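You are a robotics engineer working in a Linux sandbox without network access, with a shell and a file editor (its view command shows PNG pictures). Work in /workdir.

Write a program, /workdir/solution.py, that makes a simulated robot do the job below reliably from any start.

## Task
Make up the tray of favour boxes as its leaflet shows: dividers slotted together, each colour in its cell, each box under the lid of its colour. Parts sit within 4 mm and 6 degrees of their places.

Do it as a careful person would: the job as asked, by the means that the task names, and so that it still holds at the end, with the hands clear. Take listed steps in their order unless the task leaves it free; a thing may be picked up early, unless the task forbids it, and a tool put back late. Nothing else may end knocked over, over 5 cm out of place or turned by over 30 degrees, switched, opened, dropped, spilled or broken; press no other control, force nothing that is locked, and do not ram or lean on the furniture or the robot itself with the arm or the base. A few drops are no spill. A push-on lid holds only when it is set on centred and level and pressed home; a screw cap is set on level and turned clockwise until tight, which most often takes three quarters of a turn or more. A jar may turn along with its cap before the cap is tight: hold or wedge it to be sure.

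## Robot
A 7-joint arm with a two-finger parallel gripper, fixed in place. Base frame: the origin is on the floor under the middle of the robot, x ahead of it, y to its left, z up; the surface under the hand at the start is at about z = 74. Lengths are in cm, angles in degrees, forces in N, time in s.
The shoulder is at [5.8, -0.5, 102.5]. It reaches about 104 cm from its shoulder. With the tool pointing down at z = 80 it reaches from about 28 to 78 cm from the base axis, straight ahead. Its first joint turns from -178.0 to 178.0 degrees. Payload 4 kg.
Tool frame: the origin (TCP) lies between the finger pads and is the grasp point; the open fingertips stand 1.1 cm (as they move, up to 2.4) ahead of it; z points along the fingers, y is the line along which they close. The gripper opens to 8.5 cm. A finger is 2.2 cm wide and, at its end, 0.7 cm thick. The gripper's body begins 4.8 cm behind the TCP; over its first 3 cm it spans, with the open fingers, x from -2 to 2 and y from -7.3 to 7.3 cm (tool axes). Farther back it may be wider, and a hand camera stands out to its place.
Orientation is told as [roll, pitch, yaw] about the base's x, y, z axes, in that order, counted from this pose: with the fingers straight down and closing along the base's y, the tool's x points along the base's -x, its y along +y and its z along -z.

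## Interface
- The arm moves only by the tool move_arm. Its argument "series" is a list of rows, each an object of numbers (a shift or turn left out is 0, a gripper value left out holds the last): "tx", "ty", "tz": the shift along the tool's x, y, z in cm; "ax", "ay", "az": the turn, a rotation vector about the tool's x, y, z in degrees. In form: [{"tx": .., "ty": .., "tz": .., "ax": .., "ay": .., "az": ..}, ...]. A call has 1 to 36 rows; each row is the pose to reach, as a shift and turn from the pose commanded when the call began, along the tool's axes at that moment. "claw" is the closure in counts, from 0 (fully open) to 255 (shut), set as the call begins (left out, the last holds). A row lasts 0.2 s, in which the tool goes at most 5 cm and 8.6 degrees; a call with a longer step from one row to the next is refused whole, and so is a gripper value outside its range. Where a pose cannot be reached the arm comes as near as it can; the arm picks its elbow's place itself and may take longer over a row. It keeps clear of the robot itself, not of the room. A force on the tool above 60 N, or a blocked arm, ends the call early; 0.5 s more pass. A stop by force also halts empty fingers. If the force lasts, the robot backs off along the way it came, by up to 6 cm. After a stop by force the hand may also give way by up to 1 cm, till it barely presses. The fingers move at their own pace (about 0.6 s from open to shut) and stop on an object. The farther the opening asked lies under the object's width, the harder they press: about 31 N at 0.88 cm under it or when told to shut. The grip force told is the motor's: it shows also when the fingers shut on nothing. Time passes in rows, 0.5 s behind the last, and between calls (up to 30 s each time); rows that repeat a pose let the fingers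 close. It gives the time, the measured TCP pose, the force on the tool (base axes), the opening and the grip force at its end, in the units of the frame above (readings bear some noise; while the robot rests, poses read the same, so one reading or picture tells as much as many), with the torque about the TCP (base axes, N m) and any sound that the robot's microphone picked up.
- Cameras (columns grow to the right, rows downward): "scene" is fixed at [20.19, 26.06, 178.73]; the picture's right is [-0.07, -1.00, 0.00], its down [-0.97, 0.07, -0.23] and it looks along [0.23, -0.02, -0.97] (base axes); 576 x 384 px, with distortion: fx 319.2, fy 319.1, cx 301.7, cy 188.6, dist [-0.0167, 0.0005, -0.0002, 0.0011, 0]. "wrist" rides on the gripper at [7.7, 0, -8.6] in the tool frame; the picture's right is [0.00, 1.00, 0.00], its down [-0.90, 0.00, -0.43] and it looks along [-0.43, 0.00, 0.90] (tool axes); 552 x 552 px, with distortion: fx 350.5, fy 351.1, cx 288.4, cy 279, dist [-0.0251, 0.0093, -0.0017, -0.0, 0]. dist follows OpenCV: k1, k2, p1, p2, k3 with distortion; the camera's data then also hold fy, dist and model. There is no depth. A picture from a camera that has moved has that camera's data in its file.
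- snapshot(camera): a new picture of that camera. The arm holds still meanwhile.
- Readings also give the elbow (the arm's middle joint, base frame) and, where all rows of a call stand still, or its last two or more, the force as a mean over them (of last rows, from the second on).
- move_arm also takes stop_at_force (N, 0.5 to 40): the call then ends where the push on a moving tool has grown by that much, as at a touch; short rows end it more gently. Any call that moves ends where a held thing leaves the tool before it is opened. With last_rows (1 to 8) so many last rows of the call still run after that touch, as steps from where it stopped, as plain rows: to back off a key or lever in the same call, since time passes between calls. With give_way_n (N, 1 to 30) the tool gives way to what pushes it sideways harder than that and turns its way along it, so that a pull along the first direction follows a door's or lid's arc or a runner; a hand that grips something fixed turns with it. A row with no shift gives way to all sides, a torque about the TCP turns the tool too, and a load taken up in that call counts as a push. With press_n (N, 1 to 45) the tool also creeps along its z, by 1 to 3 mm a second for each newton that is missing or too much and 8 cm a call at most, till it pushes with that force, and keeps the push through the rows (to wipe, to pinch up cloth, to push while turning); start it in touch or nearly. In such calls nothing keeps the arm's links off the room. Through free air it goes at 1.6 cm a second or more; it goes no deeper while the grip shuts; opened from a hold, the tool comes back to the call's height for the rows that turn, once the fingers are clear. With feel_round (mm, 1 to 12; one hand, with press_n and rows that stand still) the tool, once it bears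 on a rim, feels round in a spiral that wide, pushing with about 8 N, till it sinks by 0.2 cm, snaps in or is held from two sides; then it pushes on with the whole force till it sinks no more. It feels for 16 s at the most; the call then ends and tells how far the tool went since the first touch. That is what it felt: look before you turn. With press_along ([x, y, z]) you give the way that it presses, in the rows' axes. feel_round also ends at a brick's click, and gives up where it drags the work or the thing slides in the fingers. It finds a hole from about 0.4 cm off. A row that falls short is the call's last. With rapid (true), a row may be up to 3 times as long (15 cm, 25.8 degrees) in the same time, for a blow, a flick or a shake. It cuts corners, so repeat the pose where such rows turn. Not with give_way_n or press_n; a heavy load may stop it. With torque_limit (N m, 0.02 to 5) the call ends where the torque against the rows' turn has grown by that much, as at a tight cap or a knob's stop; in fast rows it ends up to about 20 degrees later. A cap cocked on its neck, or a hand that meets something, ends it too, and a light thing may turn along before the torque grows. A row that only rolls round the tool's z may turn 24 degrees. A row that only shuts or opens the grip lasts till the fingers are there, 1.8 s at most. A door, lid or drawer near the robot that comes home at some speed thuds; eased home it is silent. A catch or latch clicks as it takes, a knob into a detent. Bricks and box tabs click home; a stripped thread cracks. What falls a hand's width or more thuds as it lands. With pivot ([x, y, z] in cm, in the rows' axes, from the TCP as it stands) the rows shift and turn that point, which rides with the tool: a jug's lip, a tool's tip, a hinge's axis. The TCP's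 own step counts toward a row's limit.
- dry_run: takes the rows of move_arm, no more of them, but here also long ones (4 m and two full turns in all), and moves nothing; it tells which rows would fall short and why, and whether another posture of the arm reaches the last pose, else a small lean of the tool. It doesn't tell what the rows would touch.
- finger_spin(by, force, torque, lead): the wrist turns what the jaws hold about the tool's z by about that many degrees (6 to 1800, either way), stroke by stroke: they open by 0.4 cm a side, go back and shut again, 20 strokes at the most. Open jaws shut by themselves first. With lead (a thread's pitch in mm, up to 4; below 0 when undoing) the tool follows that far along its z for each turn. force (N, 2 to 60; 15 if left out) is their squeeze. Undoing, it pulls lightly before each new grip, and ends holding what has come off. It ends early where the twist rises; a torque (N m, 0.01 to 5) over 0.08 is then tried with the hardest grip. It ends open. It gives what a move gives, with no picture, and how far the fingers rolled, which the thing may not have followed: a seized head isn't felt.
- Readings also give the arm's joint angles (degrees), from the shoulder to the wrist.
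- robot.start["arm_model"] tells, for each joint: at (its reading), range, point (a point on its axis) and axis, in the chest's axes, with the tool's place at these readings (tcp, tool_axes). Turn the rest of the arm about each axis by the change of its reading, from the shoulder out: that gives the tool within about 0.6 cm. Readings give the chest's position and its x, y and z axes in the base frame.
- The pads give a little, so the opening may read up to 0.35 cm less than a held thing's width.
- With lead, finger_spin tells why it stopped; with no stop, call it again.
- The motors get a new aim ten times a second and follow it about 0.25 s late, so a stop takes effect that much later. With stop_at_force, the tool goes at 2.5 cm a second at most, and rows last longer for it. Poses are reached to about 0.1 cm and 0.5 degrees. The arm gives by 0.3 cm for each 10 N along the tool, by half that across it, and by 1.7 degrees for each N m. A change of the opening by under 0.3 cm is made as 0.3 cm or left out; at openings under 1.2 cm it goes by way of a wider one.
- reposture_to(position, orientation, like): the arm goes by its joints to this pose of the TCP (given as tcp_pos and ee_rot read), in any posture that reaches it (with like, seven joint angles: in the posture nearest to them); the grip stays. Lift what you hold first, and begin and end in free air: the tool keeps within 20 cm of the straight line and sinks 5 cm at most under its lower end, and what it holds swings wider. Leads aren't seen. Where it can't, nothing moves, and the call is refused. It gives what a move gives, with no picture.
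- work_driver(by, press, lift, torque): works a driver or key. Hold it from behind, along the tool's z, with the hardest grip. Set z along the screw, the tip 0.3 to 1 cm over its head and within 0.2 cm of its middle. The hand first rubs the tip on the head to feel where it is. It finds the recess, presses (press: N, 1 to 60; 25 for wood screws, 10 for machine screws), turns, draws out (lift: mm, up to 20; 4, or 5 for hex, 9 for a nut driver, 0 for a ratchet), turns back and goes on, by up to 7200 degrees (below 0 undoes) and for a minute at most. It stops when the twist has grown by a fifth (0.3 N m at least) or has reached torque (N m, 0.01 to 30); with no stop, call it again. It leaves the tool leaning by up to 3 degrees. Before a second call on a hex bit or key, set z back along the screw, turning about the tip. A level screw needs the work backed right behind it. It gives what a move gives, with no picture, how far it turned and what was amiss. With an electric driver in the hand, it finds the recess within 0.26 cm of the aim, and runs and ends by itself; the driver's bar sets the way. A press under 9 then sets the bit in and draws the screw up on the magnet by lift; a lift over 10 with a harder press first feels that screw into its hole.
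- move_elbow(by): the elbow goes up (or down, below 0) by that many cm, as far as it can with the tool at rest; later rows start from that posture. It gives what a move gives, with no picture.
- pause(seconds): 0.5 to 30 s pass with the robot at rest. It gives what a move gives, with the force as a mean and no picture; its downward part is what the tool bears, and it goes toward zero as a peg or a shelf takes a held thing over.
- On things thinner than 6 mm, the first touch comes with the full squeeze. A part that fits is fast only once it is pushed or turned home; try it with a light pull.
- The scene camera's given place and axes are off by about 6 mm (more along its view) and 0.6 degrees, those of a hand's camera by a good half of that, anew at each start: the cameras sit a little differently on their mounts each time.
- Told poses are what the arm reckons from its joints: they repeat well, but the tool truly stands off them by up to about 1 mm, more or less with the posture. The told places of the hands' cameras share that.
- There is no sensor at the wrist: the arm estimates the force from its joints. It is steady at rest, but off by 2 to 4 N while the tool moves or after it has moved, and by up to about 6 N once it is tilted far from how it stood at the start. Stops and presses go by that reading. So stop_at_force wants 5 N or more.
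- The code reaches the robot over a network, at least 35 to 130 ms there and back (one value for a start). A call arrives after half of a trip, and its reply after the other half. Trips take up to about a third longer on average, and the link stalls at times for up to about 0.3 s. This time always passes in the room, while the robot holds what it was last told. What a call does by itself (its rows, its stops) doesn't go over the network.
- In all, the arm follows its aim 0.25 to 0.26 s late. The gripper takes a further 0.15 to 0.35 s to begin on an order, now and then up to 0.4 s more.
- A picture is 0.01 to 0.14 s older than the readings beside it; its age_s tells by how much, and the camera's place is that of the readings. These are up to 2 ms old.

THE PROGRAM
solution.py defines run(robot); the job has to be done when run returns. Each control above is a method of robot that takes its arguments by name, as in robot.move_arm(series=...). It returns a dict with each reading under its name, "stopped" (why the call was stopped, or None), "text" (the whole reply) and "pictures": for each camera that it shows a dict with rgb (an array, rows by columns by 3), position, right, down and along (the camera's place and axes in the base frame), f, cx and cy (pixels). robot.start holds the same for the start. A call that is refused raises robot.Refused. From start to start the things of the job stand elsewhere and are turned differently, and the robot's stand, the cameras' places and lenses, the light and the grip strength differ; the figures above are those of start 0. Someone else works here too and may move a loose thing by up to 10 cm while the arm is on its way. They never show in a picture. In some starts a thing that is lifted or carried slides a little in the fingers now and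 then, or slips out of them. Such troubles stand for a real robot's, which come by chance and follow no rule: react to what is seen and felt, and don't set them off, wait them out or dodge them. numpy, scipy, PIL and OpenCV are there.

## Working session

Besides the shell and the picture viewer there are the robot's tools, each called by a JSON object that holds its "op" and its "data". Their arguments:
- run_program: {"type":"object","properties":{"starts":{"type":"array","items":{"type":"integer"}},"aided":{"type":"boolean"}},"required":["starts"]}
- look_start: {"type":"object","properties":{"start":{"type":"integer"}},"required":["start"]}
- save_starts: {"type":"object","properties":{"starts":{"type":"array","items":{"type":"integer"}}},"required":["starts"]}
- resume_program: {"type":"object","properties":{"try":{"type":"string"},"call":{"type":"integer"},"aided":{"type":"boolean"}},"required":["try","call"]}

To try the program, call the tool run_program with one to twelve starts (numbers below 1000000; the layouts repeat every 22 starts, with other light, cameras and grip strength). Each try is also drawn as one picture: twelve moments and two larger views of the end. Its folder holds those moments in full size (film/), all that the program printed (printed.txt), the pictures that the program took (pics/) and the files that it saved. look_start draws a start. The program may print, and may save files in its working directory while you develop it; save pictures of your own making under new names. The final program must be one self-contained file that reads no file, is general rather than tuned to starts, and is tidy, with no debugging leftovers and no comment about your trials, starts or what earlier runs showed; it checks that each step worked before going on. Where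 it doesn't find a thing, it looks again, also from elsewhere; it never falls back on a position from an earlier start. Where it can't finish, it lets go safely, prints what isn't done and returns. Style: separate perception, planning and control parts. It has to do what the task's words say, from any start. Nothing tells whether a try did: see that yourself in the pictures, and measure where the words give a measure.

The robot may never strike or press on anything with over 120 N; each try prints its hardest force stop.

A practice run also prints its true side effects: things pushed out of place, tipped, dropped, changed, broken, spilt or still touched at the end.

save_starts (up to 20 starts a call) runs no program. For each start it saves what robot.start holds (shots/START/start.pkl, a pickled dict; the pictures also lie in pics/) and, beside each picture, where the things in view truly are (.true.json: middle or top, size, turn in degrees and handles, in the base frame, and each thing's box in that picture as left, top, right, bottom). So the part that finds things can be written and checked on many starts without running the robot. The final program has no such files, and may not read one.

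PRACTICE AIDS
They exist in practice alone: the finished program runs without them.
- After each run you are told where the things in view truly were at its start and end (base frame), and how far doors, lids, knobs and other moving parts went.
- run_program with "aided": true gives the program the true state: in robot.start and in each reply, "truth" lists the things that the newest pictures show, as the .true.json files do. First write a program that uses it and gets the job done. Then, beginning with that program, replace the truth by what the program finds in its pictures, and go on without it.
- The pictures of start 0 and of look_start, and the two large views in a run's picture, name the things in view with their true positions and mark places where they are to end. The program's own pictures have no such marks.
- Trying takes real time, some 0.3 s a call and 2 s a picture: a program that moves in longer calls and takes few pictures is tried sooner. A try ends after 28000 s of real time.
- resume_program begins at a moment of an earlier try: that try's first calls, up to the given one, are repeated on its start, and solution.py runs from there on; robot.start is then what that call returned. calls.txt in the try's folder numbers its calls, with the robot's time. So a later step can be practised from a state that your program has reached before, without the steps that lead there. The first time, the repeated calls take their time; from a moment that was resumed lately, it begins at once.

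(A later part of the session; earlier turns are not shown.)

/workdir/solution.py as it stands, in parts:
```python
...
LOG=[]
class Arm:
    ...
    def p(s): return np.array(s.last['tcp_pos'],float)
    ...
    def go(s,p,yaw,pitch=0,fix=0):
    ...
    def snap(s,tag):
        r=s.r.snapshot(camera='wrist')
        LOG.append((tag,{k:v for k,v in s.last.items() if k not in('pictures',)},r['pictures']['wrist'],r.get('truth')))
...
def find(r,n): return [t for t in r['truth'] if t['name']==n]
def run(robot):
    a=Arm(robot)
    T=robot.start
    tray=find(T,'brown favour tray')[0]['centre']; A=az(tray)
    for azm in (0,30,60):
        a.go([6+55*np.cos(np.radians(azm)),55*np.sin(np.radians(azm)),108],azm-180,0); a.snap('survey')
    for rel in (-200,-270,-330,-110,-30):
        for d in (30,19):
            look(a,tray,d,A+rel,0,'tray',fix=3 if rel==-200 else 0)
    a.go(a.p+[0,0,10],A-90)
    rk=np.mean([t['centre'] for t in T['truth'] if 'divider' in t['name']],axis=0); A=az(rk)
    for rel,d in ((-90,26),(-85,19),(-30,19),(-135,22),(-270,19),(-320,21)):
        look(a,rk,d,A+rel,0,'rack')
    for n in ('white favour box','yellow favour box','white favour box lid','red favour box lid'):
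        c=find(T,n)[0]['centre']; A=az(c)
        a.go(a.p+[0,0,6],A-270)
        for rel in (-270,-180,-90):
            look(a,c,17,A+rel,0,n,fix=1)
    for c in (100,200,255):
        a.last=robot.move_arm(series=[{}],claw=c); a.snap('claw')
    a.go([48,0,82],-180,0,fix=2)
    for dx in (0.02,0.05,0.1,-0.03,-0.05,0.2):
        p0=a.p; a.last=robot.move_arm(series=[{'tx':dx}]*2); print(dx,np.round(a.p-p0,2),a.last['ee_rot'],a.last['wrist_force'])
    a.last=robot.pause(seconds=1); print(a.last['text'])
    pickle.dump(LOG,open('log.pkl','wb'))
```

```bash
cd /workdir; cut -c1-150 runs/005_start0/printed.txt | head -40; python3 - <<'E'
import pickle, cv2, numpy as np
L=pickle.load(open('runs/005_start0/log.pkl','rb'))
print(len(L))
ims=[cv2.resize(l[2]['rgb'][...,::-1],(276,276),interpolation=cv2.INTER_AREA) for l in L]
while len(ims)%6: ims.append(ims[0]*0)
cv2.imwrite('tmp/m1.png',np.vstack([np.hstack(ims[i:i+6]) for i in range(0,len(ims),6)]))
E
```

```text
go [ 61.   0. 108.] -180 [ 0.02  0.07 -0.03 -0.1  -0.   -0.  ] None [-4.4, 34.7, -9.6, 52.6, 5.6, 93.2, -3.2]
go [ 53.6  27.5 108. ] -150 [-0.02  0.03 -0.04 -0.45 -0.03  0.  ] None [21.8, 35.6, -18.9, 52.2, 11.3, 93.8, -6.6]
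go [ 33.5  47.6 108. ] -120 [-0.   -0.06  0.14  0.12 -0.19  0.1 ] None [48.5, 36.1, -26.1, 52.4, 15.2, 94.0, -8.9]
go [45.1 16.1 95.2] -177.05801075002773 [-0.16  0.   -0.2   0.28  0.41 -0.14] None [14.6, 21.6, -10.0, 98.8, 3.7, 60.2, -22.9]
   fix [ 0.06  0.03  0.03  0.21 -0.19 -0.04]
   fix [ 0.07  0.03  0.01 -0.29 -0.12 -0.04]
   fix [-0.08 -0.06  0.04 -0.29 -0.12 -0.04]
go [41.8 15.9 84.7] -177.05801075002773 [-0.01  0.12 -0.09  0.28  0.41 -0.04] None [15.8, 28.0, -10.7, 112.8, 7.2, 40.0, -27.9]
   fix [ 0.02  0.    0.01  0.21 -0.19 -0.04]
   fix [ 0.02  0.    0.03 -0.29 -0.12  0.46]
   fix [-0.02 -0.08  0.03  0.21 -0.19 -0.14]
go [44.3 14.8 95.2] -247.05801075002773 [ 0.03  0.05  0.01 -0.02  0.32 -0.44] None [26.2, 19.6, 7.1, 101.0, -2.8, 59.9, -85.6]
go [43.  17.8 84.7] -247.05801075002773 [ 0.01 -0.04 -0.07 -0.26  0.11  0.16] None [29.9, 29.0, 5.9, 109.8, -4.0, 41.5, -88.6]
go [43.  15.  95.2] -307.05801075002773 [-0.05  0.02  0.05  0.28 -0.46  0.16] None [39.7, 18.1, 23.4, 104.4, -8.5, 58.7, -139.9]
go [45.  17.6 84.7] -307.05801075002773 [-0.05 -0.04 -0.11  0.08  0.44  0.16] None [37.9, 31.5, 20.0, 106.9, -15.1, 44.5, -136.5]
go [43.7 17.3 95.2] -87.05801075002772 [ 0.07  0.01 -0.11  0.2  -0.09 -0.24] None [-2.8, 24.8, -38.1, 99.5, 17.0, 61.4, 51.7]
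go [43.9 14.  84.7] -87.05801075002772 [-0.08  0.09  0.02 -0.21  0.29 -0.24] None [-2.4, 32.8, -32.4, 109.9, 24.5, 44.6, 48.9]
go [42.5 16.2 95.2] -7.058010750027719 [-0.05 -0.16  0.03 -0.04 -0.3   0.06] None [-18.0, 30.5, -61.7, 102.1, 29.7, 65.3, 119.7]
go [45.8 15.8 84.7] -7.058010750027719 [-0.05  0.09 -0.07  0.06  0.5   0.16] None [-11.9, 42.8, -52.6, 104.8, 41.3, 54.3, 113.8]
go [45.7 15.8 94.7] -67.05801075002772 [-0.04 -0.03  0.11  0.06 -0.41 -0.04] None [-8.1, 27.9, -43.4, 97.8, 21.4, 62.5, 71.0]
go [55.7 34.  92.3] -55.694061758633566 [-0.03  0.07 -0.14 -0.09  0.3  -0.01] None [18.3, 51.2, -38.6, 59.3, 29.6, 78.6, 72.8]
go [57.  32.4 85.6] -50.694061758633566 [ 0.08 -0.03  0.08  0.34 -0.11 -0.11] None [15.4, 54.9, -38.1, 64.9, 32.3, 69.8, 77.3]
go [57.7 34.1 85.6] 4.305938241366434 [-0.01  0.05 -0.05 -0.28 -0.22  0.09] None [14.5, 60.3, -49.1, 60.0, 42.9, 76.0, 127.4]
go [55.5 32.9 88.5] -100.69406175863357 [ 0.   -0.    0.03 -0.14  0.33 -0.11] None [20.2, 49.9, -28.9, 65.0, 22.9, 70.7, 31.4]
go [54.6 35.6 85.6] -235.69406175863355 [-0.05  0.   -0.02  0.25 -0.19  0.09] None [37.6, 48.8, 3.2, 67.0, -2.8, 64.0, -89.8]
go [56.1 35.3 87.5] -285.69406175863355 [ 0.06 -0.    0.04  0.1  -0.03 -0.11] None [42.0, 49.8, 15.8, 62.0, -12.8, 69.7, -133.1]
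go [56.2 35.3 93.6] -223.1660326687852 [-0.01 -0.07  0.02  0.   -0.14  0.17] None [35.9, 46.5, 2.2, 56.1, -1.6, 77.3, -77.1]
go [43.4 43.7 83.6] -223.1660326687852 [-0.04  0.02  0.01 -0.22  0.21 -0.03] None [50.5, 47.2, 2.3, 74.5, -2.0, 58.7, -91.1]
   fix [-0.02 -0.01 -0.01 -0.15  0.28 -0.03]
go [43.5 40.  83.6] -133.1660326687852 [-0.   -0.02 -0.12  0.37 -0.34  0.17] None [34.7, 46.0, -21.5, 81.6, 18.7, 55.5, -13.7]
   fix [ 0.03 -0.    0.03 -0.08  0.21  0.07]
go [47.2 40.1 83.6] -43.1660326687852 [ 0.03 -0.    0.08  0.08 -0.21 -0.03] None [23.6, 54.5, -42.8, 73.8, 37.6, 65.5, 67.4]
   fix [-0.08  0.05 -0.07 -0.06 -0.21 -0.13]
go [47.1 40.2 89.6] -223.03353543170425 [0.01 0.04 0.   0.14 0.15 0.33] None [43.4, 43.2, -1.4, 70.6, 0.8, 66.2, -87.4]
go [26.6 25.9 83.6] -223.03353543170425 [ 0.   -0.05 -0.03  0.    0.    0.13] None [50.0, 23.0, -1.5, 125.1, 1.1, 31.9, -95.2]
   fix [ 0.03  0.06 -0.05 -0.07  0.07  0.13]
go [26.7 22.2 83.6] -133.03353543170425 [-0.01 -0.02  0.08  0.01 -0.42 -0.27] None [25.7, 23.1, -27.2, 129.2, 20.7, 31.5, -22.1]
   fix [ 0.   -0.01 -0.02 -0.    0.14 -0.37]
go [30.4 22.3 83.6] -43.03353543170424 [-0.06 -0.02 -0.03 -0.07  0.07  0.63] None [4.6, 34.1, -52.6, 123.7, 41.6, 42.1, 52.4]
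   fix [-0.01  0.   -0.04 -0.15  0.14 -0.27]
34
```

View /workdir/tmp/m1.png

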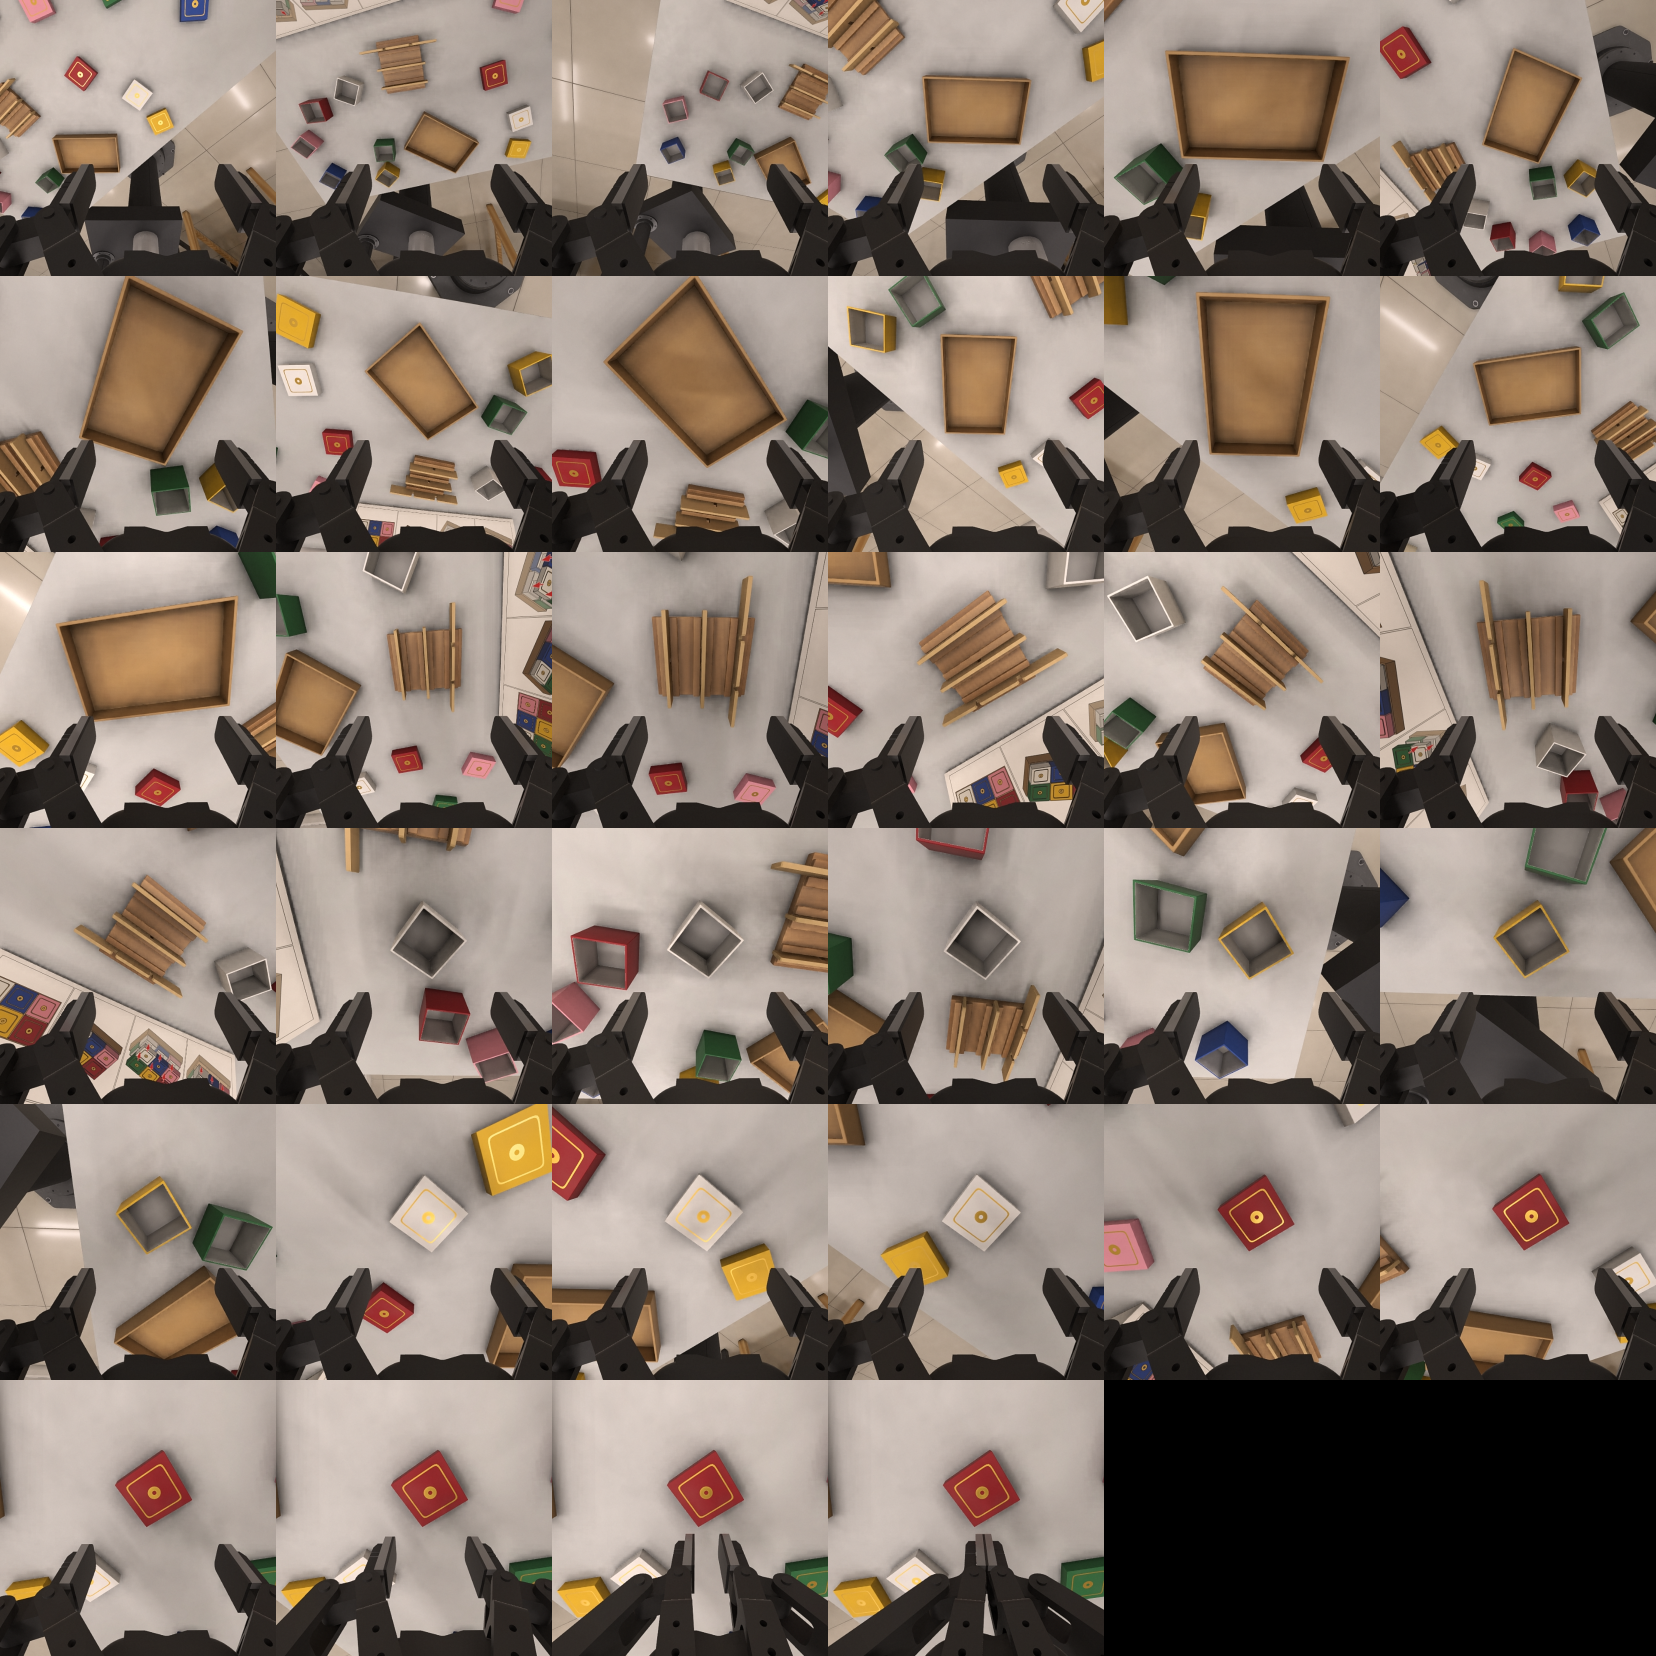

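```bash
mkdir -p /workdir/src /workdir/dev; cd /workdir; cat > dev/ba0.py <<'E'
import pickle, numpy as np, cv2, sys
from scipy.spatial.transform import Rotation as Rot
from scipy.optimize import least_squares
from scipy import ndimage as ndi
np.set_printoptions(precision=3,suppress=True,linewidth=160)
L=pickle.load(open(sys.argv[1],'rb'))
def cam(pic,d):
    Rc=np.array([pic['right'],pic['down'],pic['along']]).T
    u,_,v=np.linalg.svd(Rc);Rc=u@v
    return Rc@Rot.from_rotvec(np.radians(d[3:6])).as_matrix(), pic['position']+Rc@d[:3]
def proj(pic,C,X,k=(0,0,0)):
    Rc,pc=C; Y=(X-pc)@Rc; x=Y[:,0]/Y[:,2]; y=Y[:,1]/Y[:,2]
    k1,k2,p1,p2,k3=pic['dist']; r=x*x+y*y; s=1+k1*r+k2*r*r
    return np.c_[pic['f']*(1+k[0])*(x*s+2*p1*x*y+p2*(r+2*x*x))+pic['cx']+k[1], pic['fy']*(1+k[0])*(y*s+p1*(r+2*y*y)+2*p2*x*y)+pic['cy']+k[2]]
def rect(a,b,z,n=10,cut=.12):
    P=[];T=[]
    for s in(-1,1):
        for t in np.linspace(-1+cut,1-cut,n):
            P+= [[t*a/2,s*b/2,z],[s*a/2,t*b/2,z]]; T+=[[1,0,0],[0,1,0]]
    return np.array(P,float),np.array(T,float)
def cat(*a): return np.vstack([x[0] for x in a]),np.vstack([x[1] for x in a]),np.concatenate([np.full(len(x[0]),i) for i,x in enumerate(a)])
D=dict(ta=16.5,tb=11.1,th=2.5,tw=.25,tf=.25,bs=4.8,bh=4.,bw=.15,ls=5.2,lh=1.6,go=4.0,gi=3.8)
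def model(kind,D):
    g=D.get
    if kind=='tray': return cat(rect(g('ta'),g('tb'),g('th'),16),rect(g('ta')-2*g('tw'),g('tb')-2*g('tw'),g('th'),16),rect(g('ta')-2*g('tw'),g('tb')-2*g('tw'),g('tf')),rect(g('ta'),g('tb'),0))
    if kind=='box': return cat(rect(g('bs'),g('bs'),g('bh')),rect(g('bs')-2*g('bw'),g('bs')-2*g('bw'),g('bh')))
    if kind=='lid': return cat(rect(g('ls'),g('ls'),g('lh')),rect(g('go'),g('go'),g('lh'),8,.3),rect(g('gi'),g('gi'),g('lh'),8,.3))
objs={}
for l in L:
    for t in l[3]:
        n=t['name']
        k='tray' if 'tray' in n else 'lid' if 'lid' in n else 'box' if 'box' in n else None
        if k and n not in objs: objs[n]=[k,np.array([t['centre'][0],t['centre'][1],t['yaw']],float)]
names=list(objs); views=L[:30]
def world(P,p,tz=74.):
    return P@Rot.from_euler('z',p[2],degrees=True).as_matrix().T+[p[0],p[1],tz]
def blocked(kind,P,c):
    # visibility for foot / floor edges of the tray
    d=c-P; t=(2.5-P[:,2])/d[:,2]; Q=P+d*t[:,None]
    inner=(abs(Q[:,0])<7.85)&(abs(Q[:,1])<5.15)
    out=((abs(P[:,0])>8.2)&(Q[:,0]*np.sign(P[:,0])>8.55))|((abs(P[:,1])>5.5)&(Q[:,1]*np.sign(P[:,1])>5.85))
    return ~((P[:,2]>2)|((P[:,2]>.1)&inner)|((P[:,2]<.1)&out))
ims=[cv2.GaussianBlur(l[2]['rgb'].astype(np.float32),(0,0),.5) for l in views]
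def profile(im,uv,n,R):
    s=np.arange(-R-1,R+1.01,.5); t=np.c_[-n[:,1],n[:,0]]; acc=0
    for o in(-2,-1,0,1,2):
        q=(uv+o*t)[:,None]+s[None,:,None]*n[:,None]
        acc=acc+cv2.remap(im,q[...,0].astype(np.float32),q[...,1].astype(np.float32),cv2.INTER_CUBIC)/5
    return s[1:-1],np.linalg.norm(acc[:,2:]-acc[:,:-2],axis=2)
def measure(vi,C,name,p,D,search):
    pic=views[vi][2]; kind=objs[name][0]; P,T,G=model(kind,D)
    X=world(P,p); 
    if ((X-C[1])@C[0])[:,2].min()<5 or np.linalg.norm(X.mean(0)-C[1])>32: return None
    uv=proj(pic,C,X); tt=proj(pic,C,world(P+.01*T,p))-uv; tt/=np.linalg.norm(tt,axis=1)[:,None]; n=np.c_[tt[:,1],-tt[:,0]]
    ok=(uv.min(1)>8)&(uv[:,0]<544)&((uv[:,1]<315)|((uv[:,1]<490)&(uv[:,0]>200)&(uv[:,0]<420)))
    if kind=='tray':
        c=(C[1]-[p[0],p[1],74])@Rot.from_euler('z',p[2],degrees=True).as_matrix(); ok&=~blocked(kind,P,c)
    if ok.mean()<(.9 if kind!='tray' else .4): return None
    idx=np.where(ok)[0]; uv=uv[idx]; n=n[idx]
    if search:
        s,g=profile(ims[vi],uv,n,search+2); g=np.sqrt(g)
        sh=np.array([(a,b) for a in np.arange(-search,search+.1,.5) for b in np.arange(-search,search+.1,.5)])
        k=np.clip(np.round((sh@n.T-s[0])*2).astype(int),0,len(s)-1)
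        uv=uv+sh[g[np.arange(len(uv)),k].sum(1).argmax()]
    s,g=profile(ims[vi],uv,n,3)
    pk=(g[:,1:-1]>=g[:,:-2])&(g[:,1:-1]>g[:,2:]); sc=np.where(pk,np.sqrt(g[:,1:-1])*np.exp(-.5*(s[1:-1]/1.2)**2),0)
    k=sc.argmax(1)+1; r=np.arange(len(k)); a,b,c=g[r,k-1],g[r,k],g[r,k+1]
    off=s[k]+.25*(a-c)/np.minimum(a-2*b+c,-1e-6); good=(sc.max(1)>0)&(b>5)
    return idx[good],(uv+off[:,None]*n)[good],n[good]
d=np.zeros(9); free=sys.argv[2].split(',') if len(sys.argv)>2 else []
pv=np.zeros((len(views),6))
for it,search in enumerate([14,6,3,0,0,0]):
    obs=[]
    for vi in range(len(views)):
        C=cam(views[vi][2],d[:6]+pv[vi])
        for oi,n in enumerate(names):
            m=measure(vi,C,n,objs[n][1],D,search)
            if m is not None and len(m[0])>20: obs.append((vi,oi)+m)
    fr=free if it>=2 else []
    usepv=it>=4
    x0=np.r_[d,np.concatenate([objs[n][1] for n in names]),[D[k] for k in fr if k in D],pv.ravel() if usepv else []]
    nd=len([k for k in fr if k in D]); no=9+3*len(names)
    def res(x,parts=False):
        DD=dict(D); DD.update(zip([k for k in fr if k in D],x[no:no+nd])); M={k:model(k,DD) for k in('tray','box','lid')}
        PV=x[no+nd:].reshape(-1,6) if usepv else pv
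        Cs=[cam(v[2],x[:6]+PV[i]) for i,v in enumerate(views)]
        out=[]
        for vi,oi,idx,q,n in obs:
            X=world(M[objs[names[oi]][0]][0][idx],x[9+3*oi:12+3*oi])
            out.append(((proj(views[vi][2],Cs[vi],X,x[6:9])-q)*n).sum(1))
        if parts: return out,M
        return np.concatenate(out+[x[6:9]*([1e4,1e2,1e2] if 'k' not in fr else [1,.01,.01]),(x[9:no]-x0[9:no])*.01,(PV/[.03,.03,.03,.05,.05,.05]).ravel()*.5])
    r=least_squares(res,x0,loss='soft_l1',f_scale=.4,max_nfev=8,x_scale='jac'); x=r.x
    d=x[:9]
    for i,n in enumerate(names): objs[n][1]=x[9+3*i:12+3*i]
    D.update(zip([k for k in fr if k in D],x[no:no+nd]))
    if usepv: pv=x[no+nd:].reshape(-1,6)
    out,M=res(x,True)
    print(it,len(obs),'med',np.median(abs(np.concatenate(out))).round(3),d,{k:round(float(v),3) for k,v in D.items()})
for kind in M:
    for g in set(M[kind][2]):
        e=np.concatenate([o[M[kind][2][ob[2]]==g] for o,ob in zip(out,obs) if objs[names[ob[1]]][0]==kind]); print(kind,g,len(e),np.median(abs(e)).round(3))
print(pv.std(0)); 
for n in names: print(n,objs[n][1])
pickle.dump((d,D,objs,pv),open('tmp/ba0.pkl','wb'))
E
time python3 dev/ba0.py runs/005_start0/log.pkl ta,tb,th,tw,tf,bs,bh,bw,ls,lh,go,gi
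python3 - <<'E'
import pickle
L=pickle.load(open('/workdir/runs/005_start0/log.pkl','rb'))
for l in L[:14]: print(l[1]['tcp_pos'],l[1]['ee_rot'],l[2]['position'],l[2]['right'])
E
```

```text
0 28 med 7.675 [-0.017  0.005  0.009 -0.024 -0.064 -0.118  0.     0.001 -0.001] {'ta': 16.5, 'tb': 11.1, 'th': 2.5, 'tw': 0.25, 'tf': 0.25, 'bs': 4.8, 'bh': 4.0, 'bw': 0.15, 'ls': 5.2, 'lh': 1.6, 'go': 4.0, 'gi': 3.8}
1 29 med 3.742 [-0.028  0.015  0.014 -0.06  -0.104 -0.186  0.     0.002 -0.002] {'ta': 16.5, 'tb': 11.1, 'th': 2.5, 'tw': 0.25, 'tf': 0.25, 'bs': 4.8, 'bh': 4.0, 'bw': 0.15, 'ls': 5.2, 'lh': 1.6, 'go': 4.0, 'gi': 3.8}
2 28 med 0.771 [-0.157 -0.002 -0.089 -0.422 -0.139 -0.104 -0.     0.002 -0.013] {'ta': 16.61, 'tb': 11.187, 'th': 2.429, 'tw': 0.278, 'tf': 0.225, 'bs': 4.826, 'bh': 4.03, 'bw': 0.145, 'ls': 5.273, 'lh': 1.291, 'go': 3.967, 'gi': 3.902}
3 28 med 0.565 [-0.247 -0.049 -0.114 -0.554  0.032 -0.003  0.     0.    -0.005] {'ta': 16.611, 'tb': 11.214, 'th': 2.444, 'tw': 0.282, 'tf': 0.26, 'bs': 4.846, 'bh': 3.999, 'bw': 0.145, 'ls': 5.319, 'lh': 1.088, 'go': 3.99, 'gi': 3.973}
4 28 med 0.415 [-0.276 -0.379  0.507 -0.705  0.067  0.103  0.     0.    -0.   ] {'ta': 16.571, 'tb': 11.198, 'th': 1.815, 'tw': 0.288, 'tf': -0.348, 'bs': 4.851, 'bh': 3.311, 'bw': 0.149, 'ls': 5.387, 'lh': 0.182, 'go': 4.032, 'gi': 4.029}
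5 18 med 0.375 [-0.277 -0.378  0.508 -0.708  0.064  0.103  0.     0.    -0.   ] {'ta': 16.571, 'tb': 11.198, 'th': 1.815, 'tw': 0.288, 'tf': -0.348, 'bs': 4.85, 'bh': 3.311, 'bw': 0.148, 'ls': 5.385, 'lh': 0.177, 'go': 4.035, 'gi': 4.032}
[61.02, 0.07, 107.97] [0.1, 0.0, -180.0] [6.8740e+01 1.1000e-01 1.1663e+02] [ 8.0e-04 -1.0e+00  1.9e-03]
[53.61, 27.53, 107.96] [0.4, -0.2, -150.0] [ 60.27  31.45 116.52] [ 0.4993 -0.8664  0.0067]
[33.5, 47.57, 108.14] [0.1, 0.2, -119.9] [ 37.27  54.28 116.8 ] [ 0.8665 -0.4992  0.0023]
[45.02, 16.01, 95.26] [0.3, 0.1, -177.1] [ 52.71  16.47 103.86] [ 0.0506 -0.9987  0.0049]
[41.78, 15.82, 84.76] [-0.2, 0.2, -177.2] [49.43 16.22 93.4 ] [ 0.0491 -0.9988 -0.0038]
[44.34, 14.85, 95.23] [0.3, -0.1, 112.5] [ 47.39   7.73 103.82] [-0.9236 -0.3835  0.0036]
[43.03, 17.8, 84.66] [0.2, 0.2, 113.1] [46.08 10.75 93.32] [-0.9197 -0.3925  0.0022]
[42.97, 14.98, 95.27] [-0.2, -0.5, 53.1] [ 38.28   8.71 103.83] [-0.7997  0.6005 -0.004 ]
[44.96, 17.56, 84.62] [0.4, 0.2, 53.1] [40.4  11.33 93.23] [-0.7995  0.6007  0.0059]
[43.8, 17.31, 95.11] [0.1, 0.2, -87.3] [ 43.36  25.   103.79] [0.9989 0.0466 0.0036]
[43.82, 14.09, 84.75] [-0.3, -0.2, -87.3] [43.43 21.85 93.31] [ 0.9989  0.0461 -0.0044]
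[42.46, 16.0, 95.25] [0.0, -0.3, -7.0] [ 34.74  16.9  103.83] [ 0.1219  0.9926 -0.001 ]
[45.73, 15.84, 84.66] [0.0, 0.5, -6.9] [38.12 16.75 93.34] [ 0.1202  0.9928 -0.    ]
[55.65, 34.09, 92.16] [-0.3, 0.1, -55.7] [ 51.32  40.42 100.82] [ 0.8268  0.5624 -0.0038]Traceback (most recent call last):
  File "/workdir/dev/ba0.py", line 102, in <module>
    e=np.concatenate([o[M[kind][2][ob[2]]==g] for o,ob in zip(out,obs) if objs[names[ob[1]]][0]==kind]); print(kind,g,len(e),np.median(abs(e)).round(3))
ValueError: need at least one array to concatenate

real	0m15.093s
user	0m17.735s
sys	0m0.451s
```

```bash
cd /workdir; python3 - <<'E'
s=open('dev/ba0.py').read()
s=s.replace("    r=least_squares(res,x0,loss='soft_l1',f_scale=.4,max_nfev=8,x_scale='jac'); x=r.x\n","""    x=x0.copy(); r0=res(x); J=np.array([(res(x+1e-4*e)-r0)/1e-4 for e in np.eye(len(x))]).T; N=sum(len(o[2]) for o in obs)
    for sc in (20,5,2,1,.6,.4,.4,.4):
        r=res(x); w=np.ones(len(r)); w[:N]=1/(1+(r[:N]/sc)**2)
        x=x-np.linalg.solve(J.T@(J*w[:,None])+1e-6*np.eye(len(x)),J.T@(w*r))
""")
s=s.replace("print(kind,g,len(e),np.median(abs(e)).round(3))","print(kind,g,len(e),np.median(abs(e)).round(3)) ")
s=s.replace("np.concatenate([o[M[kind]","np.concatenate([[0]]+[o[M[kind]")
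open('dev/ba0.py','w').write(s)
E
time python3 dev/ba0.py runs/005_start0/log.pkl ta,tb,tw,tf,bs,bw,ls,go,gi,bh,lh
```

```text
0 28 med 0.464 [-0.715  0.325 -0.206 -0.391  0.127 -0.21  -0.    -0.    -0.   ] {'ta': 16.5, 'tb': 11.1, 'th': 2.5, 'tw': 0.25, 'tf': 0.25, 'bs': 4.8, 'bh': 4.0, 'bw': 0.15, 'ls': 5.2, 'lh': 1.6, 'go': 4.0, 'gi': 3.8}
1 28 med 0.313 [-0.804  0.336 -0.228 -0.36   0.262 -0.112 -0.    -0.     0.   ] {'ta': 16.5, 'tb': 11.1, 'th': 2.5, 'tw': 0.25, 'tf': 0.25, 'bs': 4.8, 'bh': 4.0, 'bw': 0.15, 'ls': 5.2, 'lh': 1.6, 'go': 4.0, 'gi': 3.8}
2 28 med 0.229 [-0.798  0.321 -0.201 -0.376  0.246 -0.103 -0.    -0.001  0.   ] {'ta': 16.507, 'tb': 11.058, 'th': 2.5, 'tw': 0.263, 'tf': 0.249, 'bs': 4.791, 'bh': 3.995, 'bw': 0.168, 'ls': 5.221, 'lh': 1.595, 'go': 3.934, 'gi': 3.763}
3 28 med 0.201 [-0.797  0.319 -0.199 -0.378  0.244 -0.102 -0.    -0.001  0.   ] {'ta': 16.506, 'tb': 11.055, 'th': 2.5, 'tw': 0.264, 'tf': 0.24, 'bs': 4.791, 'bh': 3.992, 'bw': 0.169, 'ls': 5.214, 'lh': 1.614, 'go': 3.931, 'gi': 3.677}
4 28 med 0.121 [-0.808  0.329 -0.216 -0.364  0.288 -0.093  0.    -0.    -0.   ] {'ta': 16.509, 'tb': 11.062, 'th': 2.5, 'tw': 0.265, 'tf': 0.24, 'bs': 4.791, 'bh': 4.009, 'bw': 0.168, 'ls': 5.216, 'lh': 1.627, 'go': 3.933, 'gi': 3.674}
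5 28 med 0.116 [-0.807  0.324 -0.213 -0.375  0.289 -0.105  0.    -0.    -0.   ] {'ta': 16.508, 'tb': 11.061, 'th': 2.5, 'tw': 0.265, 'tf': 0.246, 'bs': 4.791, 'bh': 4.006, 'bw': 0.167, 'ls': 5.216, 'lh': 1.625, 'go': 3.933, 'gi': 3.674}
tray 0 629 0.176
tray 1 635 0.087
tray 2 305 0.324
tray 3 1 0.0
box 0 521 0.091
box 1 521 0.1
lid 0 201 0.133
lid 1 161 0.112
lid 2 161 0.069
[0.011 0.009 0.013 0.013 0.015 0.015]
brown favour tray [ 43.889  16.04  -88.727]
red favour box [  37.052   47.096 -142.939]
red favour box lid [ 64.562  14.96  138.378]
yellow favour box [28.513 24.216 -9.067]
yellow favour box lid [  53.255   -3.4   -153.714]
green favour box [ 35.4    28.263 -57.331]
green favour box lid [ 80.3   7.  -65. ]
pink favour box [26.7 46.6 73. ]
pink favour box lid [ 77.7  21.9 109. ]
blue favour box [ 20.   37.5 -96. ]
blue favour box lid [ 77.4  -9.1 -86. ]
white favour box [  45.334   41.928 -170.44 ]
white favour box lid [ 59.931   2.368 -35.952]
real	0m3.623s
user	0m4.841s
sys	0m0.219s
```

```bash
cd /workdir; python3 - <<'E'
s=open('solution.py').read()
s=s[:s.index('def run(robot)')]+'''
def run(robot):
    a=Arm(robot)
    a.go([50,30,95],-150); a.go([50,30,92],-150)
    for key,step,n in (('tx',.02,16),('tz',.02,12),('ax',.1,12),('az',.1,12)):
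        for i in range(n):
            a.last=robot.move_arm(series=[{key:step}]); print(key,a.last['tcp_pos'],a.last['ee_rot'])
    a.go([53,15,90],-180); 
    for claw in (255,200,110,0):
        a.go([54,14,80],-180); a.last=robot.move_arm(series=[{}],claw=claw); a.snap('claw')
        a.go([54,14,77.5],-180)
        a.last=robot.move_arm(series=[{'tz':.15*k} for k in range(1,21)],stop_at_force=5); print(claw,a.last['grip_width'],a.last['tcp_pos'],a.last['wrist_force'],a.last['stopped'])
        a.last=robot.pause(seconds=.5); print(a.last['tcp_pos'],a.last['mean force'])
        a.last=robot.move_arm(series=[{}]); print(a.last['tcp_pos'],a.last['wrist_force'])
        a.last=robot.move_arm(series=[{'tz':-1}]); print(a.last['tcp_pos'],a.last['wrist_force'])
    pickle.dump(LOG,open('log.pkl','wb'))
'''
open('solution.py','w').write(s)
import pickle
L=pickle.load(open('/workdir/runs/005_start0/log.pkl','rb'))
print([[t['centre'][0] for t in l[3] if t['name']=='yellow favour box lid'] for l in L])
E
```

```text
[[53.2], [53.2], [53.2], [53.2], [53.2], [53.2], [53.2], [53.2], [53.2], [53.2], [53.2], [53.2], [53.2], [53.2], [53.2], [53.2], [53.2], [53.2], [53.2], [53.2], [53.2], [53.2], [53.2], [53.2], [53.2], [53.2], [53.2], [53.2], [53.2], [53.2], [53.2], [53.2], [53.2], [53.2]]
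```

{"op": "run_program", "data": {"starts": [0]}}

```text
start 0: the program ran to its end; ended at 81 s after 87 calls; force stops 0; side effects: none; picture: runs/006_start0/film.png
truly, at the start (base frame, cm): brown favour tray middle [43.8, 16.0, 75.2], turned -89.0 degrees; long slotted divider middle [58.7, 36.3, 76.1], turned -51.0 degrees; short slotted divider middle [52.8, 31.6, 76.1], turned -51.0 degrees; short slotted divider middle [55.7, 33.9, 76.1], turned -51.0 degrees; red favour box middle [37.0, 47.0, 76.0], turned -143.0 degrees; red favour box lid middle [64.5, 14.9, 74.8], turned 138.0 degrees; yellow favour box middle [28.5, 24.1, 76.0], turned -9.0 degrees; yellow favour box lid middle [53.2, -3.4, 74.8], turned -154.0 degrees; green favour box middle [35.4, 28.2, 76.0], turned -57.0 degrees; green favour box lid middle [80.3, 7.0, 74.8], turned -65.0 degrees; pink favour box middle [26.7, 46.6, 76.0], turned 73.0 degrees; pink favour box lid middle [77.7, 21.9, 74.8], turned 109.0 degrees; blue favour box middle [20.0, 37.5, 76.0], turned -96.0 degrees; blue favour box lid middle [77.4, -9.1, 74.8], turned -86.0 degrees; white favour box middle [45.3, 41.9, 76.0], turned -170.0 degrees; white favour box lid middle [59.9, 2.3, 74.8], turned -36.0 degrees
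truly, at the end (base frame, cm): brown favour tray middle [43.8, 16.0, 75.2], turned -89.0 degrees; long slotted divider middle [58.7, 36.3, 76.1], turned -51.0 degrees; short slotted divider middle [52.8, 31.6, 76.1], turned -51.0 degrees; short slotted divider middle [55.7, 33.9, 76.1], turned -51.0 degrees; red favour box middle [37.0, 47.0, 76.0], turned -143.0 degrees; red favour box lid middle [64.5, 14.9, 74.8], turned 138.0 degrees; yellow favour box middle [28.5, 24.1, 76.0], turned -9.0 degrees; green favour box middle [35.4, 28.2, 76.0], turned -57.0 degrees; green favour box lid middle [80.3, 7.0, 74.8], turned -65.0 degrees; pink favour box middle [26.7, 46.6, 76.0], turned 73.0 degrees; pink favour box lid middle [77.7, 21.9, 74.8], turned 109.0 degrees; blue favour box middle [20.0, 37.5, 76.0], turned -96.0 degrees; blue favour box lid middle [77.4, -9.1, 74.8], turned -86.0 degrees; white favour box middle [45.3, 41.9, 76.0], turned -170.0 degrees; white favour box lid middle [59.9, 2.3, 74.8], turned -36.0 degrees; divider rack middle [55.7, 33.9, 74.7], turned -51.0 degrees
] [-1.1, 0.0, -150.8]
az [50.3, 30.16, 91.71] [-1.1, 0.1, -150.8]
az [50.3, 30.16, 91.71] [-1.1, 0.1, -150.8]
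az [50.3, 30.16, 91.71] [-1.1, 0.1, -150.8]
az [50.3, 30.16, 91.71] [-1.1, 0.0, -150.8]
az [50.29, 30.17, 91.7] [-1.1, 0.0, -151.3]
go [53. 15. 90.] -180 [ 0.    0.03 -0.01  0.2   0.1   0.2 ] None [13.4, 33.2, -6.2, 89.4, 3.7, 57.6, -20.5]
go [54. 14. 80.] -180 [ 0.02  0.02 -0.01  0.1   0.    0.1 ] None [12.9, 42.5, -5.0, 93.9, 4.7, 43.9, -20.0]
go [54.  14.  77.5] -180 [ 0.    0.02 -0.02  0.1   0.    0.1 ] None [13.2, 44.9, -4.7, 94.8, 5.0, 40.4, -20.1]
255 0.0 [54.03, 13.99, 76.34] [0.3, 0.6, 1.9] stopped in row 10: the force on the tool changed by as much as was asked; the commanded pose now lies on the row's line, as far along as the tool got
[54.03, 14.0, 76.34] [0.27, 0.67, 1.44]
[54.03, 14.0, 76.34] [0.3, 0.6, 1.4]
[53.96, 13.97, 77.34] [-0.9, -0.2, -1.7]
go [54. 14. 80.] -180 [ 0.07  0.04  0.08 -0.1   0.   -0.5 ] None [13.2, 42.4, -4.6, 93.7, 4.6, 44.0, -20.4]
go [54.  14.  77.5] -180 [-0.01 -0.04 -0.11 -0.3   0.2   0.1 ] None [13.5, 45.1, -4.3, 94.5, 5.0, 40.8, -20.3]
200 1.81 [54.03, 14.04, 76.38] [-0.6, -0.3, 1.2] stopped in row 10: the force on the tool changed by as much as was asked; the commanded pose now lies on the row's line, as far along as the tool got
[54.03, 14.04, 76.38] [-0.54, -0.28, 0.92]
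[54.03, 14.04, 76.38] [-0.4, -0.3, 0.8]
[53.96, 14.03, 77.35] [0.1, 0.2, -1.0]
go [54. 14. 80.] -180 [ 0.04 -0.03  0.03  0.3   0.    0.1 ] None [12.8, 42.4, -4.9, 93.9, 4.4, 43.8, -19.5]
go [54.  14.  77.5] -180 [ 0.   -0.01 -0.05 -0.2  -0.2  -0.  ] None [13.6, 44.9, -4.1, 94.9, 4.8, 40.3, -20.3]
110 4.88 [53.98, 13.99, 76.08] [-0.4, -0.2, 2.3] stopped in row 11: the force on the tool changed by as much as was asked; the commanded pose now lies on the row's line, as far along as the tool got
[53.99, 13.99, 76.08] [-0.35, -0.22, 2.05]
[53.99, 13.99, 76.08] [-0.3, -0.2, 2.0]
[53.97, 13.95, 77.08] [0.2, 0.8, -2.3]
go [54. 14. 80.] -180 [ 0.02  0.03 -0.02  0.3  -0.1  -0.4 ] None [13.1, 42.4, -4.6, 94.0, 4.1, 43.6, -19.8]
go [54.  14.  77.5] -180 [-0.02  0.02  0.03  0.3   0.    0.2 ] None [13.2, 44.9, -4.4, 94.8, 4.4, 40.5, -19.6]
0 8.51 [54.02, 14.03, 75.02] [-1.0, 0.5, 1.8] stopped in row 20: the force on the tool changed by as much as was asked; the commanded pose now lies on the row's line, as far along as the tool got
[54.05, 14.03, 75.03] [-0.79, 0.39, 1.41]
[54.05, 14.03, 75.03] [-0.7, 0.3, 1.3]
[53.95, 14.03, 76.01] [-0.5, -0.3, -1.3]
```

```bash
cd /workdir; cat $(ls -d runs/* | tail -1)/printed.txt | cut -c1-200
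```

```text
go [50. 30. 95.] -150 [ 0.   -0.04  0.03 -0.14  0.04  0.  ] None [25.9, 35.7, -14.6, 75.7, 9.0, 69.9, -11.0]
go [50. 30. 92.] -150 [ 0.02  0.    0.02 -0.05  0.09  0.2 ] None [26.0, 37.4, -14.3, 78.5, 9.5, 65.4, -11.3]
tx [50.0, 30.07, 92.01] [0.0, -0.1, -149.8]
tx [50.0, 30.07, 92.0] [0.0, -0.1, -149.8]
tx [50.0, 30.07, 92.01] [0.0, -0.1, -149.8]
tx [50.11, 30.09, 92.01] [0.0, -0.1, -149.8]
tx [50.1, 30.09, 92.0] [0.0, -0.1, -149.8]
tx [50.11, 30.09, 92.01] [0.0, -0.1, -149.8]
tx [50.11, 30.09, 92.01] [0.0, -0.1, -149.8]
tx [50.11, 30.09, 92.01] [0.0, -0.1, -149.8]
tx [50.13, 30.22, 92.01] [0.0, -0.1, -149.8]
tx [50.23, 30.17, 92.01] [0.0, -0.1, -149.8]
tx [50.22, 30.17, 92.0] [0.0, -0.1, -149.8]
tx [50.22, 30.17, 92.01] [0.0, -0.1, -149.8]
tx [50.22, 30.17, 92.01] [0.0, -0.1, -149.8]
tx [50.22, 30.17, 92.01] [0.0, -0.1, -149.8]
tx [50.22, 30.17, 92.01] [0.0, -0.1, -149.8]
tx [50.22, 30.17, 92.01] [0.0, -0.1, -149.8]
tz [50.22, 30.17, 92.01] [0.0, -0.1, -149.8]
tz [50.22, 30.17, 92.01] [0.0, -0.1, -149.8]
tz [50.33, 30.29, 91.88] [0.0, -0.1, -149.8]
tz [50.33, 30.28, 91.91] [0.0, -0.1, -149.8]
tz [50.33, 30.28, 91.9] [0.0, -0.1, -149.8]
tz [50.33, 30.28, 91.9] [0.0, -0.1, -149.8]
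tz [50.33, 30.28, 91.9] [0.0, -0.1, -149.8]
tz [50.32, 30.25, 91.78] [0.0, -0.1, -149.8]
tz [50.32, 30.26, 91.78] [0.0, -0.1, -149.8]
tz [50.32, 30.26, 91.79] [0.0, -0.1, -149.8]
tz [50.32, 30.26, 91.79] [0.0, -0.1, -149.8]
tz [50.32, 30.26, 91.79] [0.0, -0.1, -149.8]
ax [50.32, 30.26, 91.79] [0.0, -0.1, -149.8]
ax [50.29, 30.18, 91.71] [-0.4, 0.2, -149.8]
ax [50.29, 30.17, 91.71] [-0.4, 0.2, -149.8]
ax [50.29, 30.17, 91.71] [-0.4, 0.2, -149.8]
ax [50.29, 30.17, 91.71] [-0.4, 0.2, -149.8]
ax [50.29, 30.17, 91.71] [-0.4, 0.2, -149.8]
ax [50.3, 30.16, 91.72] [-1.1, 0.1, -149.8]
ax [50.3, 30.16, 91.7] [-1.1, 0.0, -149.8]
ax [50.3, 30.16, 91.71] [-1.1, 0.1, -149.8]
ax [50.3, 30.16, 91.71] [-1.1, 0.1, -149.8]
ax [50.3, 30.16, 91.71] [-1.1, 0.1, -149.8]
ax [50.3, 30.16, 91.71] [-1.1, 0.1, -149.8]
az [50.3, 30.16, 91.71] [-1.1, 0.1, -149.8]
az [50.29, 30.17, 91.7] [-1.1, 0.0, -150.3]
az [50.3, 30.16, 91.72] [-1.1, 0.1, -150.3]
az [50.3, 30.16, 91.71] [-1.1, 0.1, -150.3]
az [50.3, 30.16, 91.71] [-1.1, 0.1, -150.3]
az [50.3, 30.16, 91.71] [-1.1, 0.1, -150.3]
az [50.29, 30.17, 91.71] [-1.1, 0.0, -150.8]
az [50.3, 30.16, 91.71] [-1.1, 0.1, -150.8]
az [50.3, 30.16, 91.71] [-1.1, 0.1, -150.8]
az [50.3, 30.16, 91.71] [-1.1, 0.1, -150.8]
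az [50.3, 30.16, 91.71] [-1.1, 0.0, -150.8]
az [50.29, 30.17, 91.7] [-1.1, 0.0, -151.3]
go [53. 15. 90.] -180 [ 0.    0.03 -0.01  0.2   0.1   0.2 ] None [13.4, 33.2, -6.2, 89.4, 3.7, 57.6, -20.5]
go [54. 14. 80.] -180 [ 0.02  0.02 -0.01  0.1   0.    0.1 ] None [12.9, 42.5, -5.0, 93.9, 4.7, 43.9, -20.0]
go [54.  14.  77.5] -180 [ 0.    0.02 -0.02  0.1   0.    0.1 ] None [13.2, 44.9, -4.7, 94.8, 5.0, 40.4, -20.1]
255 0.0 [54.03, 13.99, 76.34] [0.3, 0.6, 1.9] stopped in row 10: the force on the tool changed by as much as was asked; the commanded pose now lies on the row's line, as far along as the tool got
[54.03, 14.0, 76.34] [0.27, 0.67, 1.44]
[54.03, 14.0, 76.34] [0.3, 0.6, 1.4]
[53.96, 13.97, 77.34] [-0.9, -0.2, -1.7]
go [54. 14. 80.] -180 [ 0.07  0.04  0.08 -0.1   0.   -0.5 ] None [13.2, 42.4, -4.6, 93.7, 4.6, 44.0, -20.4]
go [54.  14.  77.5] -180 [-0.01 -0.04 -0.11 -0.3   0.2   0.1 ] None [13.5, 45.1, -4.3, 94.5, 5.0, 40.8, -20.3]
200 1.81 [54.03, 14.04, 76.38] [-0.6, -0.3, 1.2] stopped in row 10: the force on the tool changed by as much as was asked; the commanded pose now lies on the row's line, as far along as the tool got
[54.03, 14.04, 76.38] [-0.54, -0.28, 0.92]
[54.03, 14.04, 76.38] [-0.4, -0.3, 0.8]
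[53.96, 14.03, 77.35] [0.1, 0.2, -1.0]
go [54. 14. 80.] -180 [ 0.04 -0.03  0.03  0.3   0.    0.1 ] None [12.8, 42.4, -4.9, 93.9, 4.4, 43.8, -19.5]
go [54.  14.  77.5] -180 [ 0.   -0.01 -0.05 -0.2  -0.2  -0.  ] None [13.6, 44.9, -4.1, 94.9, 4.8, 40.3, -20.3]
110 4.88 [53.98, 13.99, 76.08] [-0.4, -0.2, 2.3] stopped in row 11: the force on the tool changed by as much as was asked; the commanded pose now lies on the row's line, as far along as the tool got
[53.99, 13.99, 76.08] [-0.35, -0.22, 2.05]
[53.99, 13.99, 76.08] [-0.3, -0.2, 2.0]
[53.97, 13.95, 77.08] [0.2, 0.8, -2.3]
go [54. 14. 80.] -180 [ 0.02  0.03 -0.02  0.3  -0.1  -0.4 ] None [13.1, 42.4, -4.6, 94.0, 4.1, 43.6, -19.8]
go [54.  14.  77.5] -180 [-0.02  0.02  0.03  0.3   0.    0.2 ] None [13.2, 44.9, -4.4, 94.8, 4.4, 40.5, -19.6]
0 8.51 [54.02, 14.03, 75.02] [-1.0, 0.5, 1.8] stopped in row 20: the force on the tool changed by as much as was asked; the commanded pose now lies on the row's line, as far along as the tool got
[54.05, 14.03, 75.03] [-0.79, 0.39, 1.41]
[54.05, 14.03, 75.03] [-0.7, 0.3, 1.3]
[53.95, 14.03, 76.01] [-0.5, -0.3, -1.3]
```

```bash
cd /workdir; cat > dev/ortho0.py <<'E'
import pickle,sys,numpy as np,cv2
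from scipy.spatial.transform import Rotation as Rot
src=open('dev/ba0.py').read()
exec(src[src.index('def cam('):src.index('def rect(')])
L=pickle.load(open('runs/005_start0/log.pkl','rb')); d,D,objs,pv=pickle.load(open('tmp/ba0.pkl','rb'))
R=Rot.from_euler('z',-51,degrees=True).as_matrix(); c=np.array([55.78,33.95,74])
def ortho(vi,origin,e1,e2,a,b,s=50):
    u,v=np.meshgrid(np.arange(-a*s,a*s)/s,np.arange(-b*s,b*s)/s)
    X=(np.array(origin)+u.reshape(-1,1)*e1+v.reshape(-1,1)*e2)@R.T+c
    q=proj(L[vi][2],cam(L[vi][2],d[:6]),X).reshape(*u.shape,2).astype(np.float32)
    im=cv2.remap(L[vi][2]['rgb'][...,::-1].copy(),q[...,0],q[...,1],cv2.INTER_CUBIC)
    for k in range(-int(a),int(a)+1):
        x=int((k+a)*s); cv2.line(im,(x,0),(x,12),(255,0,0),1); cv2.putText(im,str(k),(x-5,25),0,.4,(255,0,0))
    for k in range(-int(b),int(b)+1):
        y=int((k+b)*s); cv2.line(im,(0,y),(12,y),(255,0,0),1); cv2.putText(im,str(k),(14,y+4),0,.4,(255,0,0))
    return im
ex,ey,ez=np.eye(3)
a=np.hstack([ortho(14,[0,0,1.5],ex,ey,8.5,6),ortho(17,[0,0,3.2],ex,ey,8.5,6)])
b=np.hstack([ortho(15,[0,3.6,2],ex,-ez,8.5,3),ortho(15,[0,-4,2],ex,-ez,8.5,3)])
e=np.hstack([ortho(16,[4.5,0,2],ey,-ez,8.5,3),ortho(18,[-4.5,0,2],ey,-ez,8.5,3)])
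cv2.imwrite('tmp/m1.png',np.vstack([a,b,e]))
E
python3 dev/ortho0.py
```

```text
(no output)
```

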